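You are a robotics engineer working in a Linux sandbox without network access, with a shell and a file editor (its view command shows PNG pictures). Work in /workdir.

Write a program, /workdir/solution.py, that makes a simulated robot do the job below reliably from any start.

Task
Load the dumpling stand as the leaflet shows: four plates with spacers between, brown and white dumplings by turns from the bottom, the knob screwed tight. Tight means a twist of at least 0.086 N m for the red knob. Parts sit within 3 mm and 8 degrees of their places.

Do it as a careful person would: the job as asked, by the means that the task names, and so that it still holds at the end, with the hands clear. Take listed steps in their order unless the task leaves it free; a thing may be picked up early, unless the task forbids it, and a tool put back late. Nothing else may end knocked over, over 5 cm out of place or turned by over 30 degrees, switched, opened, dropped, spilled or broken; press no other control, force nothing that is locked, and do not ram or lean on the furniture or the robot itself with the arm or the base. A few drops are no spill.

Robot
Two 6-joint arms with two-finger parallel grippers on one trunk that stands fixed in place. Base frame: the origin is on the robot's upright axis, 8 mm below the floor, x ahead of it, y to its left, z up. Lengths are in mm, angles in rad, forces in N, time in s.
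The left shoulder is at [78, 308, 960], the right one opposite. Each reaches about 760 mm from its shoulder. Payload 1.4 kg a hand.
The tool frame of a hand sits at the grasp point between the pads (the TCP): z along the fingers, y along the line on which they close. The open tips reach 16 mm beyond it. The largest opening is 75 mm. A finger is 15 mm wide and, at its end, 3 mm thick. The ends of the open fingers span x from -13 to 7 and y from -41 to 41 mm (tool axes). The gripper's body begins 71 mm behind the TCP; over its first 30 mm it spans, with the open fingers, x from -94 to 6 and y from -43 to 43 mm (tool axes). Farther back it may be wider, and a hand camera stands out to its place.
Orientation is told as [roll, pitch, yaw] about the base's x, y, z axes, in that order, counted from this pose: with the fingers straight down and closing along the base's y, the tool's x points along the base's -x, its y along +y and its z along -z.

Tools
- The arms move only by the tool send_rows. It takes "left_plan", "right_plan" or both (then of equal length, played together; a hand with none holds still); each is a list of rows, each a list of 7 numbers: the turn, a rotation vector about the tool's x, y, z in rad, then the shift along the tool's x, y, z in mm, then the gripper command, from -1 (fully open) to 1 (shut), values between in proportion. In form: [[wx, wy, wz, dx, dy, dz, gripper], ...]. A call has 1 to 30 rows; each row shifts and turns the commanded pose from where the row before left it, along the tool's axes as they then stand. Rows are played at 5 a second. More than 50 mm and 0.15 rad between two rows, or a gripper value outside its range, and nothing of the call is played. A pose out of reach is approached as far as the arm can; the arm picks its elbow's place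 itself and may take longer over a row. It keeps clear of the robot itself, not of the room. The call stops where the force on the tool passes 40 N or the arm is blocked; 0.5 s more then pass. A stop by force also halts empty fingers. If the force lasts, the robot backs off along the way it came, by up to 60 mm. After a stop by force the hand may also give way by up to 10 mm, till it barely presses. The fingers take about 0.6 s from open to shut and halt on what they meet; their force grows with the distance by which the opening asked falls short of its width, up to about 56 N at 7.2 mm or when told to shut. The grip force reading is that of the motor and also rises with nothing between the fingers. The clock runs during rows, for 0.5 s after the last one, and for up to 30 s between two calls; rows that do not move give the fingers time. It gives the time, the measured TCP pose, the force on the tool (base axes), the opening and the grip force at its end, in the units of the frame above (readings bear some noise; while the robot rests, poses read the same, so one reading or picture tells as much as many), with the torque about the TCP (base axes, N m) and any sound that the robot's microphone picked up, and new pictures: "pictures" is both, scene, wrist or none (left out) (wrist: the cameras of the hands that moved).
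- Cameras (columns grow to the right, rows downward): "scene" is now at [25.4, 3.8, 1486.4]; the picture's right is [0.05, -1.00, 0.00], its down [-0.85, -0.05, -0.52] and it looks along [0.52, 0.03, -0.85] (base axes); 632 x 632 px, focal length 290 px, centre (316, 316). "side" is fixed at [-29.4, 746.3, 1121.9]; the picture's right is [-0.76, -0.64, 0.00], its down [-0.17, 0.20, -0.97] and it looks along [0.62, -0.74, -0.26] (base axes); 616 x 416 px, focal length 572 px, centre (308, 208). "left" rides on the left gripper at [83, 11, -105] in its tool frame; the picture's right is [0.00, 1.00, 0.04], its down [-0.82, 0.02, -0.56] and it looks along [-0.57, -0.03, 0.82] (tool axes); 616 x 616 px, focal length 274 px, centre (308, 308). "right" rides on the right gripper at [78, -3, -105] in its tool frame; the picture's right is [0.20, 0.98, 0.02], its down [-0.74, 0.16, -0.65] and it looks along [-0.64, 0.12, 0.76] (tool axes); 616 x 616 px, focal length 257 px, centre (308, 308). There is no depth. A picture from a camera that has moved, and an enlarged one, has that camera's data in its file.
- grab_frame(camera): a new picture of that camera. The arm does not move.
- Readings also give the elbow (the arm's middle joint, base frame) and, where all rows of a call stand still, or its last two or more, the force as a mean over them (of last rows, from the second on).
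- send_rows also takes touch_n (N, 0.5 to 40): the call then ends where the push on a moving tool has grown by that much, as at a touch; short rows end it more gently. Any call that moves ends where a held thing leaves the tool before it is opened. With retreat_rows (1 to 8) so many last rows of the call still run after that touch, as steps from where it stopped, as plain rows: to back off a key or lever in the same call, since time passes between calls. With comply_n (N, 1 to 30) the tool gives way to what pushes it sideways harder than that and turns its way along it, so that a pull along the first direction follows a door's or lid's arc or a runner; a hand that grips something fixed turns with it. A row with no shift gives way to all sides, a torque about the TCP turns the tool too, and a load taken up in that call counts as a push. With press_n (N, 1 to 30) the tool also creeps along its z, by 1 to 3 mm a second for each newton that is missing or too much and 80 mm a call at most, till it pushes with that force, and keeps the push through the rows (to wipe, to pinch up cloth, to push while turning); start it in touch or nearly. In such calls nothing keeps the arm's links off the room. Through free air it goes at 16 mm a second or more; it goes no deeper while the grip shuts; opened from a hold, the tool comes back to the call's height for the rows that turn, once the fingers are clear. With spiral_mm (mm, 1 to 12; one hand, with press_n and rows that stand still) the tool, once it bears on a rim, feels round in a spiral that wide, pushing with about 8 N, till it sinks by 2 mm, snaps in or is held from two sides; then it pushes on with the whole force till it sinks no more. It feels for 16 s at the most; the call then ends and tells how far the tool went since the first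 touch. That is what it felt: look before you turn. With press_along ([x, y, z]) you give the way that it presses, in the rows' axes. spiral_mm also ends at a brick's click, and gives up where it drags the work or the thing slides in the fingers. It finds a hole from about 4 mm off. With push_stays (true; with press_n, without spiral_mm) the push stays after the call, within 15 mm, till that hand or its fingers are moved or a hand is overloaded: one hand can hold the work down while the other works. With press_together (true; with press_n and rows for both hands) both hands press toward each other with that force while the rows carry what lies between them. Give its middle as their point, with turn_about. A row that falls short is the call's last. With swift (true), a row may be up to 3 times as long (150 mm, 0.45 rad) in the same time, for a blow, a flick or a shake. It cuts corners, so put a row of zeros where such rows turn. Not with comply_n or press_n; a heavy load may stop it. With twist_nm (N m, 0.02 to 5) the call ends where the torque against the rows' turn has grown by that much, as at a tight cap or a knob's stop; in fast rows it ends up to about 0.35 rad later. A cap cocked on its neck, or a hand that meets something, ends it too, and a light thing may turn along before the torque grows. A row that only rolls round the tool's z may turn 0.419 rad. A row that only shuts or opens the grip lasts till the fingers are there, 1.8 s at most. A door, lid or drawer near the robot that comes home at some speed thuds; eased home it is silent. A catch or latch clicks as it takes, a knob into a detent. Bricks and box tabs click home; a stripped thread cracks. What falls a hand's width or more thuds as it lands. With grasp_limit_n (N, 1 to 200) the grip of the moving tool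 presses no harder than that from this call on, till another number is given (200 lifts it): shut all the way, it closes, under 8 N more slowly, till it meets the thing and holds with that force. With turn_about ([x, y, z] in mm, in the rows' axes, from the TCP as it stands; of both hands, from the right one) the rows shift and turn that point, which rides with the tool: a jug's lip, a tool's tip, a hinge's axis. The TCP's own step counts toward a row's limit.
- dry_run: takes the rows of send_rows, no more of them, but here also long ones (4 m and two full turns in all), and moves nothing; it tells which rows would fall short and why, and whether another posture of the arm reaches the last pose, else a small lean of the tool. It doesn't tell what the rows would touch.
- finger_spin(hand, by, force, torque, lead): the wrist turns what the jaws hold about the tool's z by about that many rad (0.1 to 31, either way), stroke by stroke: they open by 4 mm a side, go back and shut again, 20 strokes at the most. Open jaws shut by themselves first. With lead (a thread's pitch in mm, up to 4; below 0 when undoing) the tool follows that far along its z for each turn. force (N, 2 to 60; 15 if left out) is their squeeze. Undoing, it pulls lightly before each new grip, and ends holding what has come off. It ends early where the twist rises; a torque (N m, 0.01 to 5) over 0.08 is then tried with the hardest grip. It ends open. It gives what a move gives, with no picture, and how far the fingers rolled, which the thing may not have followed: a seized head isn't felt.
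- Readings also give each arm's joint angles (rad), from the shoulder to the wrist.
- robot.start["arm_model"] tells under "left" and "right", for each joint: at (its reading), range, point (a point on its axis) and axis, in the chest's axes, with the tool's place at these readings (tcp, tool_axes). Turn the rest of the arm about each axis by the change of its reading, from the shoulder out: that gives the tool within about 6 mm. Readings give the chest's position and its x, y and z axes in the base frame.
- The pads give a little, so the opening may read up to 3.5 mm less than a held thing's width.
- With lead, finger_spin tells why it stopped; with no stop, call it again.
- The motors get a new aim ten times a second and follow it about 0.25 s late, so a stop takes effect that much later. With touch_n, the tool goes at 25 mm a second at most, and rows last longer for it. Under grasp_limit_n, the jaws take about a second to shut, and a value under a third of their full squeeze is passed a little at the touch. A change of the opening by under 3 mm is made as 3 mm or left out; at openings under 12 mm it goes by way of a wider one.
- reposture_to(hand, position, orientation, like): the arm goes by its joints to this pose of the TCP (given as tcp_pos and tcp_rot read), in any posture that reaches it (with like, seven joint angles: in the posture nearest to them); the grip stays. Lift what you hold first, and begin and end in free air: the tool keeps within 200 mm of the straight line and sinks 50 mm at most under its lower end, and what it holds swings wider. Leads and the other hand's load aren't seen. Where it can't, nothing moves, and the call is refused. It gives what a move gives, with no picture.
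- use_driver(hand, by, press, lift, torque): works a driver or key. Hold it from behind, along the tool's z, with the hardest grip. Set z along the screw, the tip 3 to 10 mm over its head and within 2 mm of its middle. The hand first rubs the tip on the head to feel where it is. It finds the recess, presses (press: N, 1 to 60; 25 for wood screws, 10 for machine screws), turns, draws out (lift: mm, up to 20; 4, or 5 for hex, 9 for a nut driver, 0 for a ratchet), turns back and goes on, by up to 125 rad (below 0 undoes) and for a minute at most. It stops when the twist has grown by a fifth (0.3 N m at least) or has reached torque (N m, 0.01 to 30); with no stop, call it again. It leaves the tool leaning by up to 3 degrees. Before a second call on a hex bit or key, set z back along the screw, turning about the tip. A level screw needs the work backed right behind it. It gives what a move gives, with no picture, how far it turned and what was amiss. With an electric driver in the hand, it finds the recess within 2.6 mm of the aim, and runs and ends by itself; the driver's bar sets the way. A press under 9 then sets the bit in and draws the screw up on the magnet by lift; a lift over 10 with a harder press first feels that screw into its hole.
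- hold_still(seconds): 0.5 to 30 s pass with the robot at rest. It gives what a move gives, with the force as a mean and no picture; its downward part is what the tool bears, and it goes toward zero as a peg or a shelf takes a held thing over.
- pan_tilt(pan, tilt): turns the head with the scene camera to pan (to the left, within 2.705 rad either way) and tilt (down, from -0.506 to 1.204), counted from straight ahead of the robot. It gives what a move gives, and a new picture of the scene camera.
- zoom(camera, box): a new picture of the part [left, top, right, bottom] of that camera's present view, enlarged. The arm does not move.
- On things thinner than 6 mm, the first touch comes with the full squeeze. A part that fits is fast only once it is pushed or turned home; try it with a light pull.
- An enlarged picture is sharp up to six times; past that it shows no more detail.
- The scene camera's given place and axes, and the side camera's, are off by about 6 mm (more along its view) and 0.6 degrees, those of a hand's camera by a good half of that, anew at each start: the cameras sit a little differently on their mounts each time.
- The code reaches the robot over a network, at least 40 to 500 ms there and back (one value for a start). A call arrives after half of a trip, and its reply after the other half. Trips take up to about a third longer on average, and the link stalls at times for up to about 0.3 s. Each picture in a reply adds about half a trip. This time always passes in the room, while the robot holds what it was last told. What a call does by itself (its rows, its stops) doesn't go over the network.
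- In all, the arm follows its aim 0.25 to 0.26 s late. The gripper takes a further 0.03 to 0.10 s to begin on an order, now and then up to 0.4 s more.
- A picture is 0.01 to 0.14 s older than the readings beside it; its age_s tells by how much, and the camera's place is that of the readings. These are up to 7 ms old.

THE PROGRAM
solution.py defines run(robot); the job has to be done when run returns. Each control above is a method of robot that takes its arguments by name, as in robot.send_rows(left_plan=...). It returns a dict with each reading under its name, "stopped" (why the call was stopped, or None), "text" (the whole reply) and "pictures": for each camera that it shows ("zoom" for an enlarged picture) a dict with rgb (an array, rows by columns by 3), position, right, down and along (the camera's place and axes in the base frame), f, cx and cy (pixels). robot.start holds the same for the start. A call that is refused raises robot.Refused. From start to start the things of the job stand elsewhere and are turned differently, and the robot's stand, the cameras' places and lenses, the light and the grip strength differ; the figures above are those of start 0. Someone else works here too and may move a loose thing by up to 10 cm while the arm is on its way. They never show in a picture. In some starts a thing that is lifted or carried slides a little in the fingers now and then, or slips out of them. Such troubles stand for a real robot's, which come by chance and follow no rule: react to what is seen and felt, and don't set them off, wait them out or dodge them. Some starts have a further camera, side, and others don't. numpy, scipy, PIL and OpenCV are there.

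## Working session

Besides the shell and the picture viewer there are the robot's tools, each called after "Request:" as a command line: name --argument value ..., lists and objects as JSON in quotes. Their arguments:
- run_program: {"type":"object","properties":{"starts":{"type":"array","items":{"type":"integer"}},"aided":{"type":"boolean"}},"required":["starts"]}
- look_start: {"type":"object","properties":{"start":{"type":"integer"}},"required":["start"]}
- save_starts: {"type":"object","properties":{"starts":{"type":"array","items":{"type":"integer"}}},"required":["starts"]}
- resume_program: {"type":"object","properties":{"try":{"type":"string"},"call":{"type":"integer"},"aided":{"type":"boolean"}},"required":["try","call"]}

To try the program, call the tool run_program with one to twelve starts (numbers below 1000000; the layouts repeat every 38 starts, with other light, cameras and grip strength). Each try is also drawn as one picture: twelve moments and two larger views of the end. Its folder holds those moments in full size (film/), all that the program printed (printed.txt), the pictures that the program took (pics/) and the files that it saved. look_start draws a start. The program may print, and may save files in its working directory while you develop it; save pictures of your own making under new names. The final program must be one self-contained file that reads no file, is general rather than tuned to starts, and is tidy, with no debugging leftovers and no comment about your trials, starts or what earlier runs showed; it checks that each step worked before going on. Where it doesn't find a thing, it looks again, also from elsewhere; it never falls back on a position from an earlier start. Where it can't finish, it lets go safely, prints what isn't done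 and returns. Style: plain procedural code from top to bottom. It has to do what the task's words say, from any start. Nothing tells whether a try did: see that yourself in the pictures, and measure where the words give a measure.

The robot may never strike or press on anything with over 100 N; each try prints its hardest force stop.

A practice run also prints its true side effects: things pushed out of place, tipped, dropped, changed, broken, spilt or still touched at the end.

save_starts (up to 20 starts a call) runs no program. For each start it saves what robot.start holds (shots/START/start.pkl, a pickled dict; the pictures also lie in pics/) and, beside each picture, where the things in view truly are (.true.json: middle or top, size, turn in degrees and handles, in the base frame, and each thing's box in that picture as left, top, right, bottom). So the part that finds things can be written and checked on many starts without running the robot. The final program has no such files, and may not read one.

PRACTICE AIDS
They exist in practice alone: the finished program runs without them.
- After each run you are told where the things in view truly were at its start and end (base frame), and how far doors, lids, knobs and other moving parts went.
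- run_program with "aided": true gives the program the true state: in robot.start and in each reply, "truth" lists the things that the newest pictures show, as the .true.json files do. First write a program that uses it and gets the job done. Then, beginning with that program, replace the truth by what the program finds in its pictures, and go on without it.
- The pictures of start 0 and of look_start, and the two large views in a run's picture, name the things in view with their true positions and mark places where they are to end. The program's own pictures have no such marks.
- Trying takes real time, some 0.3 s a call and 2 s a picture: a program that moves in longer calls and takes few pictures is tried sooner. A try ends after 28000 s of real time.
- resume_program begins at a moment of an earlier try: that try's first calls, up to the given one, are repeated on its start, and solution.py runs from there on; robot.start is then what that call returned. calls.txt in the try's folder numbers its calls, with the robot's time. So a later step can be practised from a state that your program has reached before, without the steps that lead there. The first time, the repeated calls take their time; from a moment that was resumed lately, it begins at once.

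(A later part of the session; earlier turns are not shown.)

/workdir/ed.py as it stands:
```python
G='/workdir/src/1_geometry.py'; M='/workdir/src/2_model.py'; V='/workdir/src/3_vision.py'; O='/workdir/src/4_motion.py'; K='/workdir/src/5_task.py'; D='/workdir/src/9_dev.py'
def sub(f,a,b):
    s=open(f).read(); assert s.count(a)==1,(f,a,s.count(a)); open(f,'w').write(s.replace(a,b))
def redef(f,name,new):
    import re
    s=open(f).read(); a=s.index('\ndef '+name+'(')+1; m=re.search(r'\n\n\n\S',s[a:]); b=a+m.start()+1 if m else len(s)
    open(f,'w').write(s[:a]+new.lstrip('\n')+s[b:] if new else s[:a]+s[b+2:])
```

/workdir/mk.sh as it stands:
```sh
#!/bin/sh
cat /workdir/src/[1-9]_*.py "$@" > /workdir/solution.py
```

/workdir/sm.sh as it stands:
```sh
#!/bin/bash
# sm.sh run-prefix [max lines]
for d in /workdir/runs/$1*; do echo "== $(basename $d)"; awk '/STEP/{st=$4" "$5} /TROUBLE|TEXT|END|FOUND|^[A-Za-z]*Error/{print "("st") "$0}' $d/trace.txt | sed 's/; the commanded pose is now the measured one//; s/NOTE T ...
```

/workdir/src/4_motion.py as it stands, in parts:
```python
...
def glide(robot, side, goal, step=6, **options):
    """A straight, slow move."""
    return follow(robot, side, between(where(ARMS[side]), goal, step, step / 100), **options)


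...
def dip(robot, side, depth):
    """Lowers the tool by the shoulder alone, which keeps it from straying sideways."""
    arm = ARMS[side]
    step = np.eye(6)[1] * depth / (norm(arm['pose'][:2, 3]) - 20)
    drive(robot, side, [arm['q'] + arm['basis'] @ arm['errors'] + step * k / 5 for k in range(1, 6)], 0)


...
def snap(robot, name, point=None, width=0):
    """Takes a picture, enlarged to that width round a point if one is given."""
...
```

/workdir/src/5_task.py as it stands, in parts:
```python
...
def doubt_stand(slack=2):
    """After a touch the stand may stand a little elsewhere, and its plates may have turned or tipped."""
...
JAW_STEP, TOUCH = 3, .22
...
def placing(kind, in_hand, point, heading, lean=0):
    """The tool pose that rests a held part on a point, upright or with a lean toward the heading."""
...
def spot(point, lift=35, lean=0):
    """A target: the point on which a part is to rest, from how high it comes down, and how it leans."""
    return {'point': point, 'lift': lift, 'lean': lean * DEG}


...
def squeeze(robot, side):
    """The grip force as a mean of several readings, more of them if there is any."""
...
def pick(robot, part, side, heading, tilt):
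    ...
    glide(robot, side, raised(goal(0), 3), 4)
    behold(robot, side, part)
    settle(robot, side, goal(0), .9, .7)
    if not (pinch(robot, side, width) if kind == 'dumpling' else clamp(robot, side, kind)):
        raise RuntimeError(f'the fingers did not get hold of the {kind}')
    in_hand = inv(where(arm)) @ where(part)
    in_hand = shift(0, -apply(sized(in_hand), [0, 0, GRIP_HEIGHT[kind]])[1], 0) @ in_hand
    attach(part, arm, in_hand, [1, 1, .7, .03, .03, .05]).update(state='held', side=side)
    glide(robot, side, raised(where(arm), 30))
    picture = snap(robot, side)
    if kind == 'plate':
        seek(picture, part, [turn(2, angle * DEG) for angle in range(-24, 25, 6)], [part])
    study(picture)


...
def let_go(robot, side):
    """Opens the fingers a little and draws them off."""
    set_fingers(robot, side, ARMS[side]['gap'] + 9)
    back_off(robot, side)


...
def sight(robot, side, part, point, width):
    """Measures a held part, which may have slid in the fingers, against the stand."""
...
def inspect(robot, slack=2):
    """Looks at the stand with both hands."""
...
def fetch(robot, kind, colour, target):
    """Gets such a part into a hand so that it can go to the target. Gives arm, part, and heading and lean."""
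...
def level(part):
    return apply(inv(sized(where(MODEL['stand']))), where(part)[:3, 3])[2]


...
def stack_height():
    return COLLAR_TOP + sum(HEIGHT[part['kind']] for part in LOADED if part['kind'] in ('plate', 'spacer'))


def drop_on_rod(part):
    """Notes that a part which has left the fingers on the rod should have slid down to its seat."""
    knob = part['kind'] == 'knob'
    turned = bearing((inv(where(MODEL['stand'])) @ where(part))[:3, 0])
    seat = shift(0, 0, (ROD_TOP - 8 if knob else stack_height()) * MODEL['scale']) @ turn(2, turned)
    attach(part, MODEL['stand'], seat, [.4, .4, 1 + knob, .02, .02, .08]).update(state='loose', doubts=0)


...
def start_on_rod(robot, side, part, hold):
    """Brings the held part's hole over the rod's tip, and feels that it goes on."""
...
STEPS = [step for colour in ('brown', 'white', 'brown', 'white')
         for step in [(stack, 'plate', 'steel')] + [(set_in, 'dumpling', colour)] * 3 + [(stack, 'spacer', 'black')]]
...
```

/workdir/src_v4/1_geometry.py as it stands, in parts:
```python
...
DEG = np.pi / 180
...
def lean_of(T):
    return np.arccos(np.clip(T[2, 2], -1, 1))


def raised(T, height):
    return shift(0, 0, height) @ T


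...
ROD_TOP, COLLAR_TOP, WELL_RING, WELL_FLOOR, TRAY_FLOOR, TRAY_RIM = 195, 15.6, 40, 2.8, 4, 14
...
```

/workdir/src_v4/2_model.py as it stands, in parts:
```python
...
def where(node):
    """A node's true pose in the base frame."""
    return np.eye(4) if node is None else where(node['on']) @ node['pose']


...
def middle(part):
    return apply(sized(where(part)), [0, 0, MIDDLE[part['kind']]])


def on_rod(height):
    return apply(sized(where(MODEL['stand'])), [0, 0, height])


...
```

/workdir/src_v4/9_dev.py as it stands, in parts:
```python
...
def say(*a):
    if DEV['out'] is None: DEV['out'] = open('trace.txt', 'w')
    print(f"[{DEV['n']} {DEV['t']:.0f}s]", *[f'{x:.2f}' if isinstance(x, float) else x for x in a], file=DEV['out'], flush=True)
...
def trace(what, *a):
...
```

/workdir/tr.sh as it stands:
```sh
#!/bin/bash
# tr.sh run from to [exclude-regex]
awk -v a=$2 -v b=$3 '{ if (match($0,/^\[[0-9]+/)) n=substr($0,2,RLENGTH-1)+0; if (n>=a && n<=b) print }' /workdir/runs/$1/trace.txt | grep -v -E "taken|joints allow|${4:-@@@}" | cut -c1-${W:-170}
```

```bash
cd /workdir && sed -n 300,335p src/5_task.py; ls runs | tail -30; df -h . | tail -1; ls /tmp/*.py | head -50
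```

```text
def sight(robot, side, part, point, width):
    """Measures a held part, which may have slid in the fingers, against the stand."""
    for slack in (1, 3, 6):
        loosen(part, slack * np.array([.7, .7, 1, .025, .025, .025]))
        loosen(MODEL['stand'], [slack - 1, slack - 1, 0, 0, 0, 0])
        look(robot, [side, OTHER[side]], point, width)
        if confirmed(part) and stand_confirmed():
            return
    raise RuntimeError(f"the held {part['kind']} or the stand is not where it should be")


def set_down(robot, side, part, target):
    """Puts the held part down on the board."""
    heading = best_heading(side, part, part['pose'], target)[1]
    goal = placing(part['kind'], part['pose'], target['point'], heading, target['lean'])
    travel(robot, side, raised(goal, 35))
    loosen(part, [1, 1, 1, .03, .03, .03])
    look(robot, [side])
    goal = placing(part['kind'], part['pose'], target['point'], heading, target['lean'])
    glide(robot, side, raised(goal, 8), 4)
    settle(robot, side, raised(goal, 3), 3, 1)
    dip(robot, side, 4)
    rest_on(part, MODEL['board'])
    let_go(robot, side)


def set_aside(robot, choices):
    """Stands a part up at a free place, or at least lays it there, for a better grip the next time."""
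    for leans, part in itertools.product(((0,), (22, -22), (90, -90)), choices):
        allowed = part['kind'] == 'dumpling' or leans[0] == 0 or (leans[0] == 90 and part['kind'] != 'plate')
        grip = allowed and best_grip([part], [spot(point, lean=lean) for point in free_places(part) for lean in leans])
        if grip:
            pick(robot, *grip[:4])
            set_down(robot, grip[1], part, grip[4])
            survey(robot)
034_start10
035_start19
036_start19
037_start10
037_start11
037_start12
037_start14
037_start16
037_start18
037_start19
037_start2
037_start3
037_start6
037_start7
037_start8
038_start18
039_start18
040_start18
041_start0
041_start1
041_start11
041_start13
041_start15
041_start16
041_start17
041_start18
041_start4
041_start5
041_start7
041_start9
/dev/vda        252G   12G   70G  15% /
/tmp/a.py
/tmp/b.py
/tmp/c.py
/tmp/d.py
/tmp/e.py
/tmp/e2.py
/tmp/f0.py
/tmp/fk.py
/tmp/g.py
/tmp/h.py
/tmp/h2.py
/tmp/l.py
/tmp/o.py
/tmp/p.py
/tmp/q.py
/tmp/r.py
/tmp/s.py
/tmp/v.py
/tmp/x.py
/tmp/x0.py
/tmp/x1.py
/tmp/x_hand.py
```

```bash
cd /workdir && cat > /tmp/e.py <<'EOF'
from ed import *
sub(K,"""    glide(robot, side, raised(where(arm), 30))
    picture = snap(robot, side)
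""","""    glide(robot, side, raised(where(arm), 30))
    if kind == 'dumpling' and squeeze(robot, side) < TOUCH:
        raise RuntimeError('the dumpling has slipped out')
    picture = snap(robot, side)
""")
EOF
PYTHONPATH=. python3 /tmp/e.py
cat > /tmp/x.py <<'EOF'
RESUME='/workdir/runs/037_start18/c0098.pkl'
del STEPS[4:]
EOF
./mk.sh /tmp/x.py; ls runs/037_start18/c0*.pkl | head -5
```

```text
runs/037_start18/c0001.pkl
runs/037_start18/c0006.pkl
runs/037_start18/c0026.pkl
runs/037_start18/c0098.pkl
runs/037_start18/c0129.pkl
```

Request:
resume_program --try "037_start18" --call 98 --aided true

```text
start 18: the program ran to its end; ended at 425 s after 195 calls; force stops 0; side effects: none; picture: runs/042_start18/film.png
truly, at the start (base frame, mm): stand foot middle [604.0, -78.0, 852.0], turned -176.0 degrees; steamer plate middle [627.0, 82.0, 767.0], turned 83.0 degrees; brown dumpling middle [447.0, -222.0, 778.0], turned 144.0 degrees; brown dumpling middle [495.0, -213.0, 778.0], turned -31.0 degrees; brown dumpling middle [566.0, -217.0, 778.0], turned -164.0 degrees; black spacer middle [456.0, -9.0, 766.0], turned 34.0 degrees; steamer plate middle [646.0, 251.0, 767.0], turned -147.0 degrees; white dumpling middle [457.0, -341.0, 778.0], turned 67.0 degrees; white dumpling middle [520.0, -331.0, 778.0], turned 11.0 degrees; white dumpling middle [569.0, -331.0, 778.0], turned -67.0 degrees; black spacer middle [469.0, -78.0, 766.0], turned -165.0 degrees; steamer plate middle [469.0, 109.0, 767.0], turned 124.0 degrees; brown dumpling middle [423.0, -279.0, 778.0], turned 100.0 degrees; brown dumpling middle [497.0, -276.0, 778.0], turned -137.0 degrees; brown dumpling middle [572.0, -279.0, 778.0], turned -158.0 degrees; black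 spacer middle [470.0, -117.0, 766.0], turned 158.0 degrees
truly, at the end (base frame, mm): stand foot middle [576.0, -59.0, 852.0], turned -176.0 degrees; steamer plate middle [627.0, 82.0, 767.0], turned 83.0 degrees; brown dumpling middle [545.0, -36.0, 795.0], turned 132.0 degrees; brown dumpling middle [571.0, -98.0, 795.0], turned -9.0 degrees; brown dumpling middle [566.0, -217.0, 778.0], turned -164.0 degrees; black spacer middle [456.0, -9.0, 766.0], turned 34.0 degrees; steamer plate middle [646.0, 251.0, 767.0], turned -147.0 degrees; white dumpling middle [457.0, -341.0, 778.0], turned 67.0 degrees; white dumpling middle [520.0, -331.0, 778.0], turned 11.0 degrees; white dumpling middle [569.0, -331.0, 778.0], turned -67.0 degrees; black spacer middle [469.0, -78.0, 766.0], turned -165.0 degrees; steamer plate middle [577.0, -60.0, 785.0], turned -8.0 degrees; brown dumpling middle [614.0, -45.0, 795.0], turned -29.0 degrees; brown dumpling middle [497.0, -276.0, 778.0], turned -137.0 degrees; brown dumpling middle [572.0, -279.0, 778.0], turned -158.0 degrees; black spacer middle [470.0, -117.0, 766.0], turned 158.0 degrees
```

```bash
cd /workdir && W=200 ./tr.sh 042_start18 98 400 "drive|look|TRUTH|seek" | head -70; cat runs/042_start18/printed.txt
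```

```text
[98 168s] STEP 1 dumpling brown []
[101 171s] PLAN 29.94 br9 [ 440. -279.  766.] right [ 3. 50.] [561. -32. 768.] 0.00
[104 178s]  settle pick<fetch right 0 [0.36 1.29 0.42]
[110 184s]  settle pick<fetch right 4 [-0.25 -0.27  0.16]
[114 188s] NOTE squeeze 2.64 [0.0, 0.1, 0.1]
[120 195s] NOTE squeeze -0.16 [0.4, 0.6, 0.7, 0.4, 1.0, 0.4]
[124 199s] NOTE squeeze 1.74 [0.1, 0.1, 0.0]
[130 206s] NOTE squeeze -1.06 [0.9, 1.0, 1.1, 0.6, 1.2, 1.7]
[136 213s] NOTE squeeze -1.06 [1.1, 1.1, 1.1, 1.6, 0.7, 0.8]
[137 213s] NOTE hold 14.69 [-1.83  0.  ] tilt 49.69
[146 226s]  settle set_in right 2 [-0.33 -0.25 -0.24]
[153 237s] NOTE placed True 0.76 3.50 0.53
[153 237s] STEP 2 dumpling brown []
[160 248s]  settle turn_plate<present_well right 2 [ 0.92  1.27 -0.79]
[160 248s] NOTE drag [11, 12] [[-30, -30, -30, -30, -24, -18, -12, -6, 0, 6, 6, 6, 6, 6, 6, 0, 0], [49, 49, 49, 49, 49, 49, 49, 49, 49, 49, 49, 49, 49, 49, 49, 52, 52]]
[160 248s] NOTE turn left -70.00 slip -0.02
[162 255s] NOTE turn left -67.33 slip -15.85
[164 261s] NOTE turn left -2.62 slip -18.46
[166 263s] NOTE turn left 1.07 slip -17.40
[173 274s] PLAN 29.94 br10 [ 464. -220.  767.] right [11. 50.] [562. -30. 769.] 0.00
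[176 280s]  settle pick<fetch right 0 [-0.07  1.15  0.13]
[179 284s]  settle pick<fetch right 1 [-0.66  0.07 -0.02]
[183 288s] NOTE squeeze 2.71 [0.1, 0.1, 0.0]
[189 295s] NOTE squeeze -0.09 [0.6, 0.5, 0.1, 0.4, 0.9, 0.5]
[193 299s] NOTE squeeze 1.81 [0.0, 0.1, 0.0]
[199 306s] NOTE squeeze -0.99 [0.7, 0.7, 0.7, 1.0, 1.4, 0.6]
[206 314s] NOTE squeeze 1.01 [0.1, 0.3, 0.3, 0.1, 0.3, 0.4]
[210 319s] NOTE squeeze 2.11 [0.0, 0.0, 0.0]
[216 325s] NOTE squeeze -0.99 [1.0, 0.6, 0.9, 1.2, 1.1, 0.4]
[222 332s] NOTE squeeze -0.99 [1.2, 0.8, 1.4, 1.5, 0.7, 1.0]
[223 332s] NOTE hold 14.69 [-1.77  0.  ] tilt 50.73
[232 344s]  settle set_in right 2 [ 0.69 -0.03 -0.2 ]
[239 354s] NOTE placed True 0.78 3.57 0.26
[239 354s] STEP 3 dumpling brown []
[241 356s] PLAN 30.44 br7 [ 513. -210.  767.] right [11. 55.] [588. -94. 769.] 0.00
[244 362s]  settle pick<fetch right 0 [-1.46  0.65 -1.09]
[247 366s]  settle pick<fetch right 1 [-0.04  0.42 -0.13]
[251 370s] NOTE squeeze 2.74 [0.0, 0.0, 0.2]
[257 376s] NOTE squeeze -0.06 [0.4, 0.4, 0.6, 0.8, 0.2, 0.4]
[261 381s] NOTE squeeze 1.84 [0.0, 0.0, 0.1]
[267 388s] NOTE squeeze -0.96 [0.7, 1.5, 0.6, 1.0, 0.8, 0.9]
[273 395s] NOTE squeeze -0.96 [0.5, 0.8, 0.6, 1.3, 0.5, 0.5]
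[274 395s] NOTE hold 15.19 [31.3  0. ] tilt 55.39
[281 402s]  settle set_in right 1 [-0.05  0.32  0.63]
[287 411s] NOTE placed True 0.05 3.59 0.26
[287 411s] STEP 4 [('pl3', 1.1)]
[289 411s] NOTE final pl0 True 0.00 0.58 0.15
[289 411s] NOTE final br9 True 0.00 0.69 0.40
[289 411s] NOTE final br10 True 0.00 0.80 0.22
[289 411s] NOTE final br7 True 0.00 0.05 0.23
[293 425s] END 4 cpu 9.53
```

```bash
cd /workdir && ./sm.sh 037 12 | head -90
```

```text
== 037_start10
(4 spacer) [199 342s] ! something has been moved 
(4 spacer) [209 361s] FOUND kn17 0.54 [315. 189. 760.] lean 0.75 0.89
(20 []) [1037 1680s] END 20 cpu 113.31
== 037_start11
(3 dumpling) [150 284s] TEXT send_rows ['stopped in row 7 (right hand): the held thing left the tool']
(3 dumpling) [150 284s] ! the right arm was stopped: stopped in row 7 (right hand): the held thing left the tool 
(3 dumpling) [161 301s] FOUND br7 0.40 [ 374. -400.  760.] lean 3.93 0.94
(20 []) [1012 1742s] END 20 cpu 107.22
== 037_start12
(7 dumpling) [307 520s] TEXT send_rows ['stopped in row 13 (right hand): the held thing left the tool']
(7 dumpling) [307 520s] ! the right arm was stopped: stopped in row 13 (right hand): the held thing left the tool 
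(7 dumpling) [318 538s] FOUND wh11 0.63 [523. -32. 761.] lean 1.11 1.00
(19 knob) [736 1184s] ! the knob is not where it was 
(19 knob) [744 1202s] FOUND kn17 0.52 [446.   8. 765.] lean 0.94 0.90
(20 []) [1044 1696s] END 20 cpu 107.84
== 037_start14
(13 dumpling) [555 970s] TEXT send_rows ['stopped in row 11 (right hand): the held thing left the tool']
(18 dumpling) AttributeError: 'int' object has no attribute 'round'
(18 dumpling) [733 1259s] END 18 cpu 66.72
== 037_start16
(1 dumpling) [76 159s] FOUND br10 0.44 [ 459. -185.  767.] lean 1.33 0.98
(1 dumpling) [97 202s] TEXT send_rows ['stopped in row 25 (right hand): the held thing left the tool']
(1 dumpling) [97 202s] ! the right arm was stopped: stopped in row 25 (right hand): the held thing left the tool 
(1 dumpling) [109 222s] FOUND br8 0.46 [412.  90. 788.] lean 0.94 0.65
(1 dumpling) [131 256s] ! the held dumpling or the stand is not where it should be 
(11 dumpling) [479 784s] TEXT send_rows ['stopped in row 10 (right hand): the held thing left the tool']
(20 []) [1082 1722s] END 20 cpu 119.28
== 037_start18
(2 dumpling) [157 264s] TEXT send_rows ['stopped in row 10 (right hand): the held thing left the tool']
(5 plate) [284 437s] TEXT send_rows ['heard: thud']
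(7 dumpling) [352 546s] TEXT send_rows ['stopped in row 11 (right hand): the held thing left the tool']
(7 dumpling) [352 546s] ! the right arm was stopped: stopped in row 11 (right hand): the held thing left the tool 
(7 dumpling) [363 563s] FOUND wh15 0.78 [ 544. -301.  767.] lean 2.82 0.97
(7 dumpling) [378 597s] TEXT send_rows ['stopped in row 12 (right hand): the held thing left the tool']
(20 []) [1116 1662s] END 20 cpu 109.04
== 037_start19
(0 []) [6 10s] FOUND kn17 0.57 [340.  -1. 769.] lean 80.02 0.98
(20 []) [1066 1831s] END 20 cpu 111.15
== 037_start2
(20 []) [1027 1724s] END 20 cpu 104.42
== 037_start3
(18 dumpling) AttributeError: 'int' object has no attribute 'round'
(18 dumpling) [708 1082s] END 18 cpu 69.73
== 037_start6
(2 dumpling) [118 246s] ! the dumpling is not where it was 
(2 dumpling) [126 262s] FOUND br8 0.40 [ 403. -419.  768.] lean 2.71 0.91
(19 knob) [717 1303s] TEXT send_rows ['stopped in row 6 (left hand): the held thing left the tool']
(19 knob) [717 1303s] ! the left arm was stopped: stopped in row 6 (left hand): the held thing left the tool 
(19 knob) [729 1323s] FOUND kn17 0.52 [ 272. -119.  774.] lean 0.56 0.84
(20 []) [1063 1951s] END 20 cpu 117.46
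== 037_start7
(10 plate) [429 658s] ! the held plate or the stand is not where it should be 
(16 dumpling) [668 1017s] ! the dumpling does not sit in the middle of its well 
(20 [('wh12',) [1151 1769s] END 20 cpu 108.91
== 037_start8
(2 dumpling) [180 340s] ! the dumpling does not sit in the middle of its well 
(20 []) [1098 1924s] END 20 cpu 112.22
```

```bash
cd /workdir && W=210 ./tr.sh 037_start18 272 292 "TRUTH (brown|white|black)" ; echo; W=210 ./tr.sh 037_start7 640 672 "TRUTH (brown|black)"
```

```text
[272 425s]   drive left 1 [ 0 -1  1 -1 -1  0] [ -0.   -2.4  -4.  -11.4   2.4  -0. ] F [5.4, -3.5, 0.7] gap 17.60
[273 426s]   drive left 1 [ 0  0 -1 -1  0  1] [-0.  -9.1 -0.1 -6.5 -0.  -3.1] F [-1.2, 1.4, -1.8] gap 17.60
[274 427s]   drive left 1 [ 0  0 -1  0  0 -1] [-0.   0.  -7.5  0.   0.  -5.2] F [0.3, -0.1, -2.2] gap 17.60
[275 428s]   drive left 1 [ 0  0 -1  0  0 -1] [ 0.  -0.  -2.8 -0.  -0.   1.7] F [-0.6, 0.8, -2.2] gap 17.60
[275 428s]  settle start_on_rod<thread left 4 [ 0.22 -0.41  2.5 ]
[276 428s] look left sight<start_on_rod s=0.991 3 pl1*:0.80/0(-0.2 0.1 0.0|0.0 -0.1)
[277 428s] look right sight<start_on_rod s=0.991 4 pl1*:0.67/1(-0.0 -0.1 0.4|0.1 0.1)
[278 430s]   drive left 1 [ 0  1  0 -1  0  1] [-0.   1.   0.  -1.4 -0.   5. ] F [-4.5, 3.1, -2.7] gap 17.60
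[278 430s]  settle start_on_rod<thread left 1 [ 0.11  0.26 -1.28]
[279 431s]   drive left 5 [0 1 0 0 0 0] [ 0.  10.2 -9.5  8.4 -0.  -0. ] F [-0.1, -0.4, -0.2] gap 17.60
[279 431s] NOTE dip -8.45 [-0.45  0.06]
[280 434s] TRUTH stand foot (579.0, -60.0, 853.0, 2, -176.0)
[280 434s] TRUTH steamer plate (577.0, -60.0, 786.0, 2, -10.0)
[280 434s]   drive left 11 [ 0 -1  1 -1  1 -1] [-0.  22.6 12.6 11.2 -2.7 -0.7] F [1.1, -1.5, 1.4] gap 17.60
[280 434s] NOTE lowered 115.82
[281 434s] look left sight<thread s=0.991 8 pl1*:0.84/0(-0.0 0.1 -0.0|0.0 0.0)
[282 434s] look right sight<thread s=0.991 7 pl1*:0.72/1(0.2 -0.5 0.0|0.0 -0.0) st4:0.50/0 pl3:0.49/1
[284 437s] TEXT send_rows ['heard: thud']
[285 439s]   drive left 9 [ 1 -1 -1  1 -1  1] [ 0.5  7.   2.6 10.9  1.3 -0.1] F [0.3, -0.5, -1.0] gap 26.60
[286 443s]   drive left 12 [ 1  1 -1  1 -1  1] [  3.    1.8 -10.3  19.3  -5.5   2.9] F [-2.2, 0.7, -1.9] gap 74.80
[287 443s] look left inspect<thread s=0.991 15 
[288 443s] look right inspect<thread s=0.991 7 pl3:0.51/1
[288 443s] NOTE placed True [-0.2  -0.01] 0.49 0.08
[288 443s] STEP 6 dumpling white []
[290 446s]   drive right 4 [ 1 -1 -1  1  1  1] [ -2.7   7.2 -12.4   4.5   2.2  -1.4] F [0.1, -0.4, -2.0] gap 75.00
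[291 446s] PLAN 30.25 wh12 [ 540. -330.  767.] right [-4. 55.] [563. -28. 815.] 0.00
[292 451s]   drive right 15 [-1  1  1 -1 -1  1] [-2.8  1.  -1.7  1.7  3.1  0.8] F [-0.1, 0.6, 0.3] gap 47.00

[640 978s]   drive right 14 [-1  1  1 -1 -1  1] [ 0.6  1.2 -2.6  2.7  1.2 -1.1] F [-1.4, 0.8, 0.6] gap 45.50
[641 978s] look right behold<pick s=0.946 14 
[642 980s]   drive right 6 [ 1  1 -1 -1 -1 -1] [-3.   0.2 -0.6  2.   3.8  2.1] F [-2.1, -0.7, 0.2] gap 45.50
[642 980s]  settle pick<fetch right 0 [-0.04 -1.3  -0.09]
[643 982s]   drive right 6 [-1  1 -1 -1  1  1] [-1.3  1.6 -1.8  3.   0.2  0.4] F [-1.7, 0.2, 1.1] gap 45.50
[644 982s] look right behold<pick s=0.946 13 pl2:0.53/1
[645 983s]   drive right 1 [ 0  1  0 -1  0  1] [-0.   0.6  0.   5.8  0.  -3. ] F [-1.9, 1.2, -1.4] gap 45.50
[646 984s]   drive right 1 [ 0  0  0  1  0 -1] [-0.  -0.   0.   4.1  0.   3.6] F [-0.2, 0.3, -0.4] gap 45.50
[646 984s]  settle pick<fetch right 2 [-0.41  0.19  0.2 ]
[648 989s] TRUTH white dumpling (546.0, -241.0, 768.0, 0, 93.0)
[650 991s] NOTE gap 28.00 30.84 5.40
[651 993s] TRUTH white dumpling (545.0, -241.0, 796.0, 1, 93.0)
[651 993s]   drive right 5 [ 0 -1 -1  1  0  0] [-0.  -2.2  0.7 -6.8  0.  -0. ] F [-1.1, 0.3, -1.2] gap 28.00
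[652 993s] look right pick<fetch s=0.946 15 pl0:0.49/1 wh12*:0.97/0(-0.0 0.1 0.1|0.2 0.1)
[652 993s] NOTE hold 15.00 [10.92  0.  ] tilt 44.96
[653 995s]   drive left 5 [ 1 -1  1 -1 -1 -1] [ 0.6  1.   7.4 -0.9  3.3  2.8] F [1.8, -0.3, 0.9] gap 74.90
[654 1001s] TRUTH white dumpling (557.0, 0.0, 949.0, 1, 97.0)
[654 1001s]   drive right 26 [-1  1 -1 -1  1 -1] [ 0.4  1.1 -2.2 -5.6 -3.1 -3.3] F [-3.5, -2.0, -0.5] gap 28.00
[655 1001s] look right sight<set_in s=0.946 7 wh12*:0.98/0(-0.1 -0.1 0.1|0.2 0.0)
[656 1001s] look left sight<set_in s=0.946 10 wh12*:0.93/0(-0.2 -0.0 0.0|0.1 0.1)
[657 1004s] TRUTH white dumpling (558.0, 0.0, 922.0, 1, 97.0)
[657 1004s]   drive right 7 [ 1  1  1 -1 -1  1] [ -3.5  -5.2  13.  -19.2   1.1  -1.5] F [-0.6, 0.8, 0.3] gap 28.00
[658 1004s] look right sight<set_in s=0.946 7 wh12*:0.91/0(-0.1 0.0 -0.0|0.1 -0.0)
[659 1004s] look left sight<set_in s=0.946 10 wh12*:0.92/0(0.0 0.0 0.1|0.1 0.1)
[660 1006s] TRUTH white dumpling (559.0, 0.0, 919.0, 1, 97.0)
[660 1006s]   drive right 1 [ 0  0  1 -1  0  0] [ 0.   0.   7.  -9.1 -0.   0. ] F [1.2, 0.8, -0.1] gap 28.00
[661 1007s] TRUTH white dumpling (558.0, 0.0, 917.0, 1, 97.0)
[661 1007s]   drive right 1 [0 1 0 0 0 1] [  0.    2.7 -14.   11.8   0.   -0.8] F [-0.5, -1.3, -0.4] gap 28.00
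[661 1007s]  settle set_in right 2 [0.48 0.37 0.33]
[662 1007s] TRUTH white dumpling (558.0, 0.0, 916.0, 1, 97.0)
[663 1009s] TRUTH white dumpling (557.0, 0.0, 915.0, 1, 97.0)
[664 1012s] TRUTH white dumpling (556.0, -1.0, 915.0, 1, 100.0)
[664 1012s]   drive right 10 [ 1 -1  1  1 -1  1] [-0.5 -2.4  3.7 -4.9  5.9  4. ] F [1.1, 1.2, 0.3] gap 37.10
[665 1015s]   drive right 12 [-1  1 -1  1  1 -1] [-2.3 -1.8  0.9 -1.4  3.6 -5.8] F [-3.2, -0.4, -2.2] gap 74.90
[666 1017s]   drive left 5 [-1  1 -1  1  1  1] [  2.9   4.2 -12.2   7.4  -3.6  -3.9] F [-1.3, 0.7, -1.8] gap 74.90
[667 1017s] look left inspect<set_in s=0.946 11 
[668 1017s] look right inspect<set_in s=0.946 9 
[668 1017s] NOTE placed True 2.19 3.46 0.74
[668 1017s] NOTE TROUBLE the dumpling does not sit in the middle of its well 
[668 1017s] STEP 16 dumpling white []
[671 1025s]   drive left 25 [ 1  1 -1  1  1 -1] [ 0.8 -6.8  5.  -5.3  5.7  3.4] F [0.1, -1.9, -1.7] gap 74.90
[672 1030s]   drive right 24 [-1  1 -1  1 -1  1] [ 3.  -2.4 -3.5  1.8 -3.3  0.8] F [-0.2, 0.7, -1.6] gap 74.90
```

```bash
cd /workdir && for d in runs/03[0-7]*; do echo "$(basename $d): $(grep 'NOTE lowered' $d/trace.txt | awk '{printf "%.0f ", $5}') | $(grep 'NOTE dip' $d/trace.txt | awk '{printf "%.0f ", $5}')"; done | grep -v ':  |'
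```

```text
037_start10: 2 1 0 0 0 2 0  | -16 -15 -14 -17 -14 -13 -14 -10 
037_start11: 2 2 0 2 0 1 2  | -15 -13 -15 -11 -13 -14 -11 -10 
037_start12: 1 1 1 0 1 1 1  | -16 -15 -15 -17 -14 -12 -14 -5 -11 
037_start14: 4 2 1 1 0 1 3  | -13 -12 -15 -4 -17 -15 -13 -14 
037_start16: 1 2 1 1 1 1 3  | -16 -17 -16 -15 -14 -15 -13 -9 
037_start18: 1 2 116 2 1 1 3  | -13 -3 -15 -8 -16 -16 -12 -15 -11 
037_start19: 2 1 1 0 0 0 1  | -17 -18 -15 -14 -13 -14 -12 -9 
037_start2: 3 2 4 1 1 0 1  | -15 -15 -12 -15 -15 -13 -14 -11 
037_start3: 1 -0 2 1 1 2 0  | -15 -14 -15 -15 -16 -15 -12 
037_start6: 1 1 1 2 1 2 1  | -15 -18 -16 -11 -16 -14 -17 -9 
037_start7: 3 3 3 1 5 3 5  | -16 -16 -16 -17 -2 -16 -13 -10 -10 
037_start8: 1 1 0 2 2 1 1  | -14 -16 -14 -15 -12 -15 -17 -5 grep: runs/032_start18/trace.txt: No such file or directory
grep: runs/032_start18/trace.txt: No such file or directory
grep: runs/033_start18/trace.txt: No such file or directory
grep: runs/033_start18/trace.txt: No such file or directory
```

```bash
cd /workdir && W=210 ./tr.sh 037_start18 250 272 "TRUTH (brown|white|black)|drive"; for d in runs/037*; do echo "$(basename $d): $(awk '/STEP/{k=$5} /NOTE hold/{if(k!="dumpling"){gsub(/[\]\[]/,""); printf "%s:%.0f/%.1f ", substr(k,1,2), $5, $7}}' $d/trace.txt)"; done
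```

```text
[254 399s] look left inspect<thread s=0.992 17 
[255 399s] look right inspect<thread s=0.992 10 pl2:0.54/5 pl3:0.52/1
[255 399s] NOTE placed True [0.3  0.42] -0.11 0.25
[255 399s] STEP 5 plate steel [('pl3', 1.1)]
[257 402s] PLAN 25.02 pl1 [503. 261. 760.] left [15. 53.] [594. -54. 812.] -0.02
[259 407s] look left behold<pick s=0.991 3 
[261 410s]  settle pick<fetch left 1 [0.33 0.62 0.68]
[263 412s] look left behold<pick s=0.991 3 
[264 413s]  settle pick<fetch left 1 [-0.61 -0.82  0.15]
[266 415s] NOTE gap 17.60 17.84 35.50
[268 417s] seek pl1 [0.51 0.54 0.61 0.72 0.69 0.59 0.43 0.34 0.38]
[268 417s] look left pick<fetch s=0.991 2 pl1*:0.78/2(-0.8 0.6 0.0|0.2 2.2)
[268 417s] NOTE hold 6.67 [-33.59  -1.  ] tilt 53.15
[270 424s] look left sight<start_on_rod s=0.991 11 pl1*:0.86/0(-0.2 0.4 0.0|0.1 0.1)
[271 424s] look right sight<start_on_rod s=0.991 9 pl1*:0.70/1(-0.1 -0.2 0.4|0.1 -0.2) pl3:0.50/1
037_start10: pl:8/-1.0 sp:9/-1.0 pl:11/-1.0 sp:12/0.7 pl:11/0.7 sp:12/0.7 pl:11/0.7 kn:15/0.0 
037_start11: pl:7/-1.0 sp:10/-1.0 pl:10/-1.0 sp:12/0.7 pl:11/-1.0 sp:12/0.7 pl:11/-1.0 kn:15/0.0 
037_start12: pl:9/-1.0 sp:11/-1.0 pl:12/0.7 sp:12/0.7 pl:12/0.7 sp:11/-1.0 pl:11/0.7 kn:15/0.0 
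037_start14: pl:6/-2.7 sp:9/-1.0 pl:10/-1.0 sp:12/0.7 pl:11/-1.0 sp:12/0.7 pl:11/0.7 
037_start16: pl:7/-2.7 sp:11/-1.0 pl:11/-1.0 sp:12/0.7 pl:11/0.7 sp:12/0.7 pl:10/0.7 kn:15/0.0 
037_start18: pl:5/-2.7 sp:10/-1.0 pl:7/-1.0 sp:11/-1.0 pl:8/-1.0 sp:12/-1.0 pl:9/-1.0 kn:15/0.0 
037_start19: pl:6/-1.0 sp:9/-1.0 pl:10/-1.0 sp:12/0.7 pl:12/0.7 sp:12/0.7 pl:10/0.7 kn:15/0.0 
037_start2: pl:7/-1.0 sp:11/-1.0 pl:10/-1.0 sp:12/0.7 pl:12/-1.0 sp:11/0.7 pl:10/-1.0 kn:15/0.0 
037_start3: pl:7/-2.7 sp:9/-1.0 pl:10/-1.0 sp:10/0.7 pl:11/0.7 sp:12/0.7 pl:12/0.7 
037_start6: pl:9/-1.0 sp:8/-1.0 pl:11/0.7 sp:11/0.7 pl:10/-1.0 sp:12/0.7 pl:11/0.7 kn:15/0.0 
037_start7: pl:8/-2.7 sp:8/-2.7 pl:10/-1.0 sp:12/0.7 pl:9/-1.0 pl:8/-1.0 sp:11/-1.0 pl:9/-1.0 kn:15/0.0 
037_start8: pl:8/-1.0 sp:9/-1.0 pl:11/-1.0 sp:12/0.7 pl:12/0.7 sp:12/0.7 pl:12/0.7 kn:15/0.0 
```

```bash
cd /workdir && cat > /tmp/e.py <<'EOF'
from ed import *
redef(K,'thread','''
def lower_on_rod(robot, side, part, hold, height):
    """Guides the held part down the rod, easing it where it jams. Gives whether it got to that height."""
    for _ in range(3):
        for stage in np.linspace(level(part), height + 1, int(abs(level(part) - height) / 32) + 2)[1:]:
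            glide(robot, side, placing(part['kind'], part['pose'], on_rod(stage), *hold), 3)
            if level(part) > stage + 12:
                break
        trace('note', 'lowered', level(part) - height)
        if level(part) < height + 7:
            return True
        dip(robot, side, -4)
        doubt_stand()
        sight(robot, side, part, middle(part), 260)
    return False


def thread(robot, kind, colour):
    """Lowers a plate or a spacer down the rod."""
    height = stack_height()
    side, part, hold = fetch(robot, kind, colour, spot(on_rod(height), ROD_TOP + 22 - height, -1))
    start_on_rod(robot, side, part, hold)
    lowered = lower_on_rod(robot, side, part, hold, height)
    drop_on_rod(part)
    let_go(robot, side)
    inspect(robot)
    trace('note', 'placed', part['seen'], part['pose'][:2, 3], level(part) - height, lean_of(part['pose']) / DEG)
    if part['doubts'] > .5 or not (part['seen'] or lowered):
        raise RuntimeError(f'the {kind} does not sit on the stand')
    return part
''')
EOF
PYTHONPATH=. python3 /tmp/e.py
cat > /tmp/x.py <<'EOF'
RESUME='/workdir/runs/037_start18/c0255.pkl'
del STEPS[6:]
_lower=lower_on_rod
def lower_on_rod(robot, side, part, hold, height):
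    glide(robot, side, placing(part['kind'], part['pose'], on_rod(level(part)-30)+[2,0,0], hold[0], hold[1]+.07), 3)
    say('NOTE forced', level(part))
    return _lower(robot, side, part, hold, height)
EOF
./mk.sh /tmp/x.py
```

```text
(no output)
```

Request:
resume_program --try "037_start18" --call 255 --aided true

```text
start 18: the program ran to its end; ended at 469 s after 46 calls; force stops 0; side effects: stand dumpling broken; picture: runs/043_start18/film.png
truly, at the start (base frame, mm): stand foot middle [604.0, -78.0, 852.0], turned -176.0 degrees; steamer plate middle [627.0, 82.0, 767.0], turned 83.0 degrees; brown dumpling middle [447.0, -222.0, 778.0], turned 144.0 degrees; brown dumpling middle [495.0, -213.0, 778.0], turned -31.0 degrees; brown dumpling middle [566.0, -217.0, 778.0], turned -164.0 degrees; black spacer middle [456.0, -9.0, 766.0], turned 34.0 degrees; steamer plate middle [646.0, 251.0, 767.0], turned -147.0 degrees; white dumpling middle [457.0, -341.0, 778.0], turned 67.0 degrees; white dumpling middle [520.0, -331.0, 778.0], turned 11.0 degrees; white dumpling middle [569.0, -331.0, 778.0], turned -67.0 degrees; black spacer middle [469.0, -78.0, 766.0], turned -165.0 degrees; steamer plate middle [469.0, 109.0, 767.0], turned 124.0 degrees; brown dumpling middle [423.0, -279.0, 778.0], turned 100.0 degrees; brown dumpling middle [497.0, -276.0, 778.0], turned -137.0 degrees; brown dumpling middle [572.0, -279.0, 778.0], turned -158.0 degrees; black spacer middle [470.0, -117.0, 766.0], turned 158.0 degrees
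truly, at the end (base frame, mm): stand foot middle [577.0, -59.0, 852.0], turned -176.0 degrees; steamer plate middle [627.0, 82.0, 767.0], turned 83.0 degrees; brown dumpling middle [545.0, -34.0, 795.0], turned 141.0 degrees; brown dumpling middle [495.0, -213.0, 778.0], turned -31.0 degrees; brown dumpling middle [566.0, -217.0, 778.0], turned -164.0 degrees; black spacer middle [576.0, -58.0, 808.0], turned 13.0 degrees; steamer plate middle [646.0, 251.0, 767.0], turned -147.0 degrees; white dumpling middle [457.0, -341.0, 778.0], turned 67.0 degrees; white dumpling middle [520.0, -331.0, 778.0], turned 11.0 degrees; white dumpling middle [569.0, -331.0, 778.0], turned -67.0 degrees; black spacer middle [469.0, -78.0, 766.0], turned -165.0 degrees; steamer plate middle [576.0, -59.0, 785.0], turned -10.0 degrees; brown dumpling middle [614.0, -46.0, 795.0], turned -28.0 degrees; brown dumpling middle [570.0, -98.0, 795.0], turned -111.0 degrees; brown dumpling middle [572.0, -279.0, 778.0], turned -158.0 degrees; black spacer middle [470.0, -117.0, 766.0], turned 158.0 degrees
```

```bash
cd /workdir && W=200 ./tr.sh 043_start18 276 400 "look|TRUTH (br|wh|bl)|seek" | head -40; ./mk.sh
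```

```text
[276 427s]   drive left 1 [ 0 -1  0  0  0  1] [ 0.  -4.6  0.  -6.1 -0.   2.1] F [0.7, 0.6, -1.9] gap 17.90
[277 428s]   drive left 1 [ 0  0 -1  0  1 -1] [-0.  -0.   1.3 -0.   0.9 -2.1] F [-0.3, 0.4, -0.6] gap 17.90
[277 428s]  settle start_on_rod<thread left 5 [-0.32  0.08  0.98]
[280 429s]   drive left 1 [ 0  1  0  0  0 -1] [ 0.   6.6 -7.   9.3  0.  -0. ] F [1.3, -1.1, 1.1] gap 17.90
[281 430s]   drive left 1 [0 1 0 0 0 1] [ 0.   3.6  6.5 -0.  -0.   2.1] F [-1.4, -0.1, -1.2] gap 17.90
[282 431s]   drive left 1 [0 1 0 0 0 0] [-0.   2.4 -8.8 -0.   0.  -0. ] F [-2.7, 1.0, -1.0] gap 17.90
[283 432s]   drive left 1 [ 0  0  0 -1  0  1] [ 0.   0.   6.  -3.4 -0.   2.1] F [-2.6, 1.1, -1.6] gap 17.90
[283 432s]  settle start_on_rod<thread left 4 [ 0.27  0.14 -1.32]
[284 434s]   drive left 5 [0 1 0 0 0 0] [-0.  -5.7 10.5 -6.9 -0.   0. ] F [-1.9, 0.5, -0.8] gap 17.90
[284 434s] NOTE dip -15.53 [-0.52  0.59]
[285 437s] TRUTH stand foot (577.0, -59.0, 852.0, 1, -176.0)
[285 437s] TRUTH steamer plate (576.0, -60.0, 786.0, 1, -10.0)
[285 437s]   drive left 10 [ 1  1 -1 -1 -1  1] [  1.7  -2.3   9.4 -10.7  11.4  -2.3] F [-3.4, 2.0, -1.8] gap 17.90
[285 437s] NOTE forced 150.15
[286 440s] TRUTH stand foot (577.0, -59.0, 852.0, 0, -176.0)
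[286 440s]   drive left 10 [-1 -1  1 -1  1 -1] [-0.7 -1.4  3.3 -6.  -4.2  1.2] F [3.1, -1.2, -0.7] gap 17.90
[287 442s]   drive left 10 [ 0  1  1 -1 -1  1] [-0.  -1.3  3.5 -3.7 -1.6 -3. ] F [0.0, -0.2, -0.6] gap 17.90
[288 445s]   drive left 10 [-1  1  1 -1 -1 -1] [ 0.4 -2.3  6.  -7.  -0.1  0.2] F [-0.4, 0.1, 1.0] gap 17.90
[288 445s] NOTE lowered 0.77
[291 450s]   drive left 10 [ 1 -1  1 -1 -1  1] [-2.6  8.9 -3.5 26.2  0.1 -0.9] F [2.1, -1.5, -0.4] gap 26.90
[292 453s]   drive left 13 [ 1  1 -1  1 -1  1] [ 0.6 -5.7 10.2  9.1 -6.4 -2. ] F [-3.6, 0.4, -1.8] gap 74.80
[294 453s] NOTE placed True [ 0.37 -0.19] 0.52 0.10
[294 453s] STEP 6 []
[295 456s]   drive right 4 [ 1  1 -1  1  1 -1] [ -1.8   1.9 -16.2  12.7   1.5  -0.2] F [-1.5, -1.1, -1.3] gap 74.50
[297 456s] NOTE final pl0 True 0.00 0.56 0.08
[297 456s] NOTE final br9 False 0.00 0.54 0.22
[297 456s] NOTE final br10 True 0.00 0.85 1.53
[297 456s] NOTE final br8 True 0.00 0.47 0.34
[297 456s] NOTE final sp19 False 0.00 0.48 0.17
[297 456s] NOTE final pl1 True 0.00 0.47 0.16
[300 464s]   drive left 27 [ 1  1 -1  1  1 -1] [ 0.1  3.3 -7.5  8.9 -2.  11.2] F [-0.6, -0.6, -0.4] gap 74.80
[301 469s]   drive right 22 [-1  1 -1  1 -1  1] [-3.  -2.7 -3.  -4.3  0.6 -4.8] F [-1.4, 0.8, -2.3] gap 74.50
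[301 469s] END 6 cpu 3.23
```

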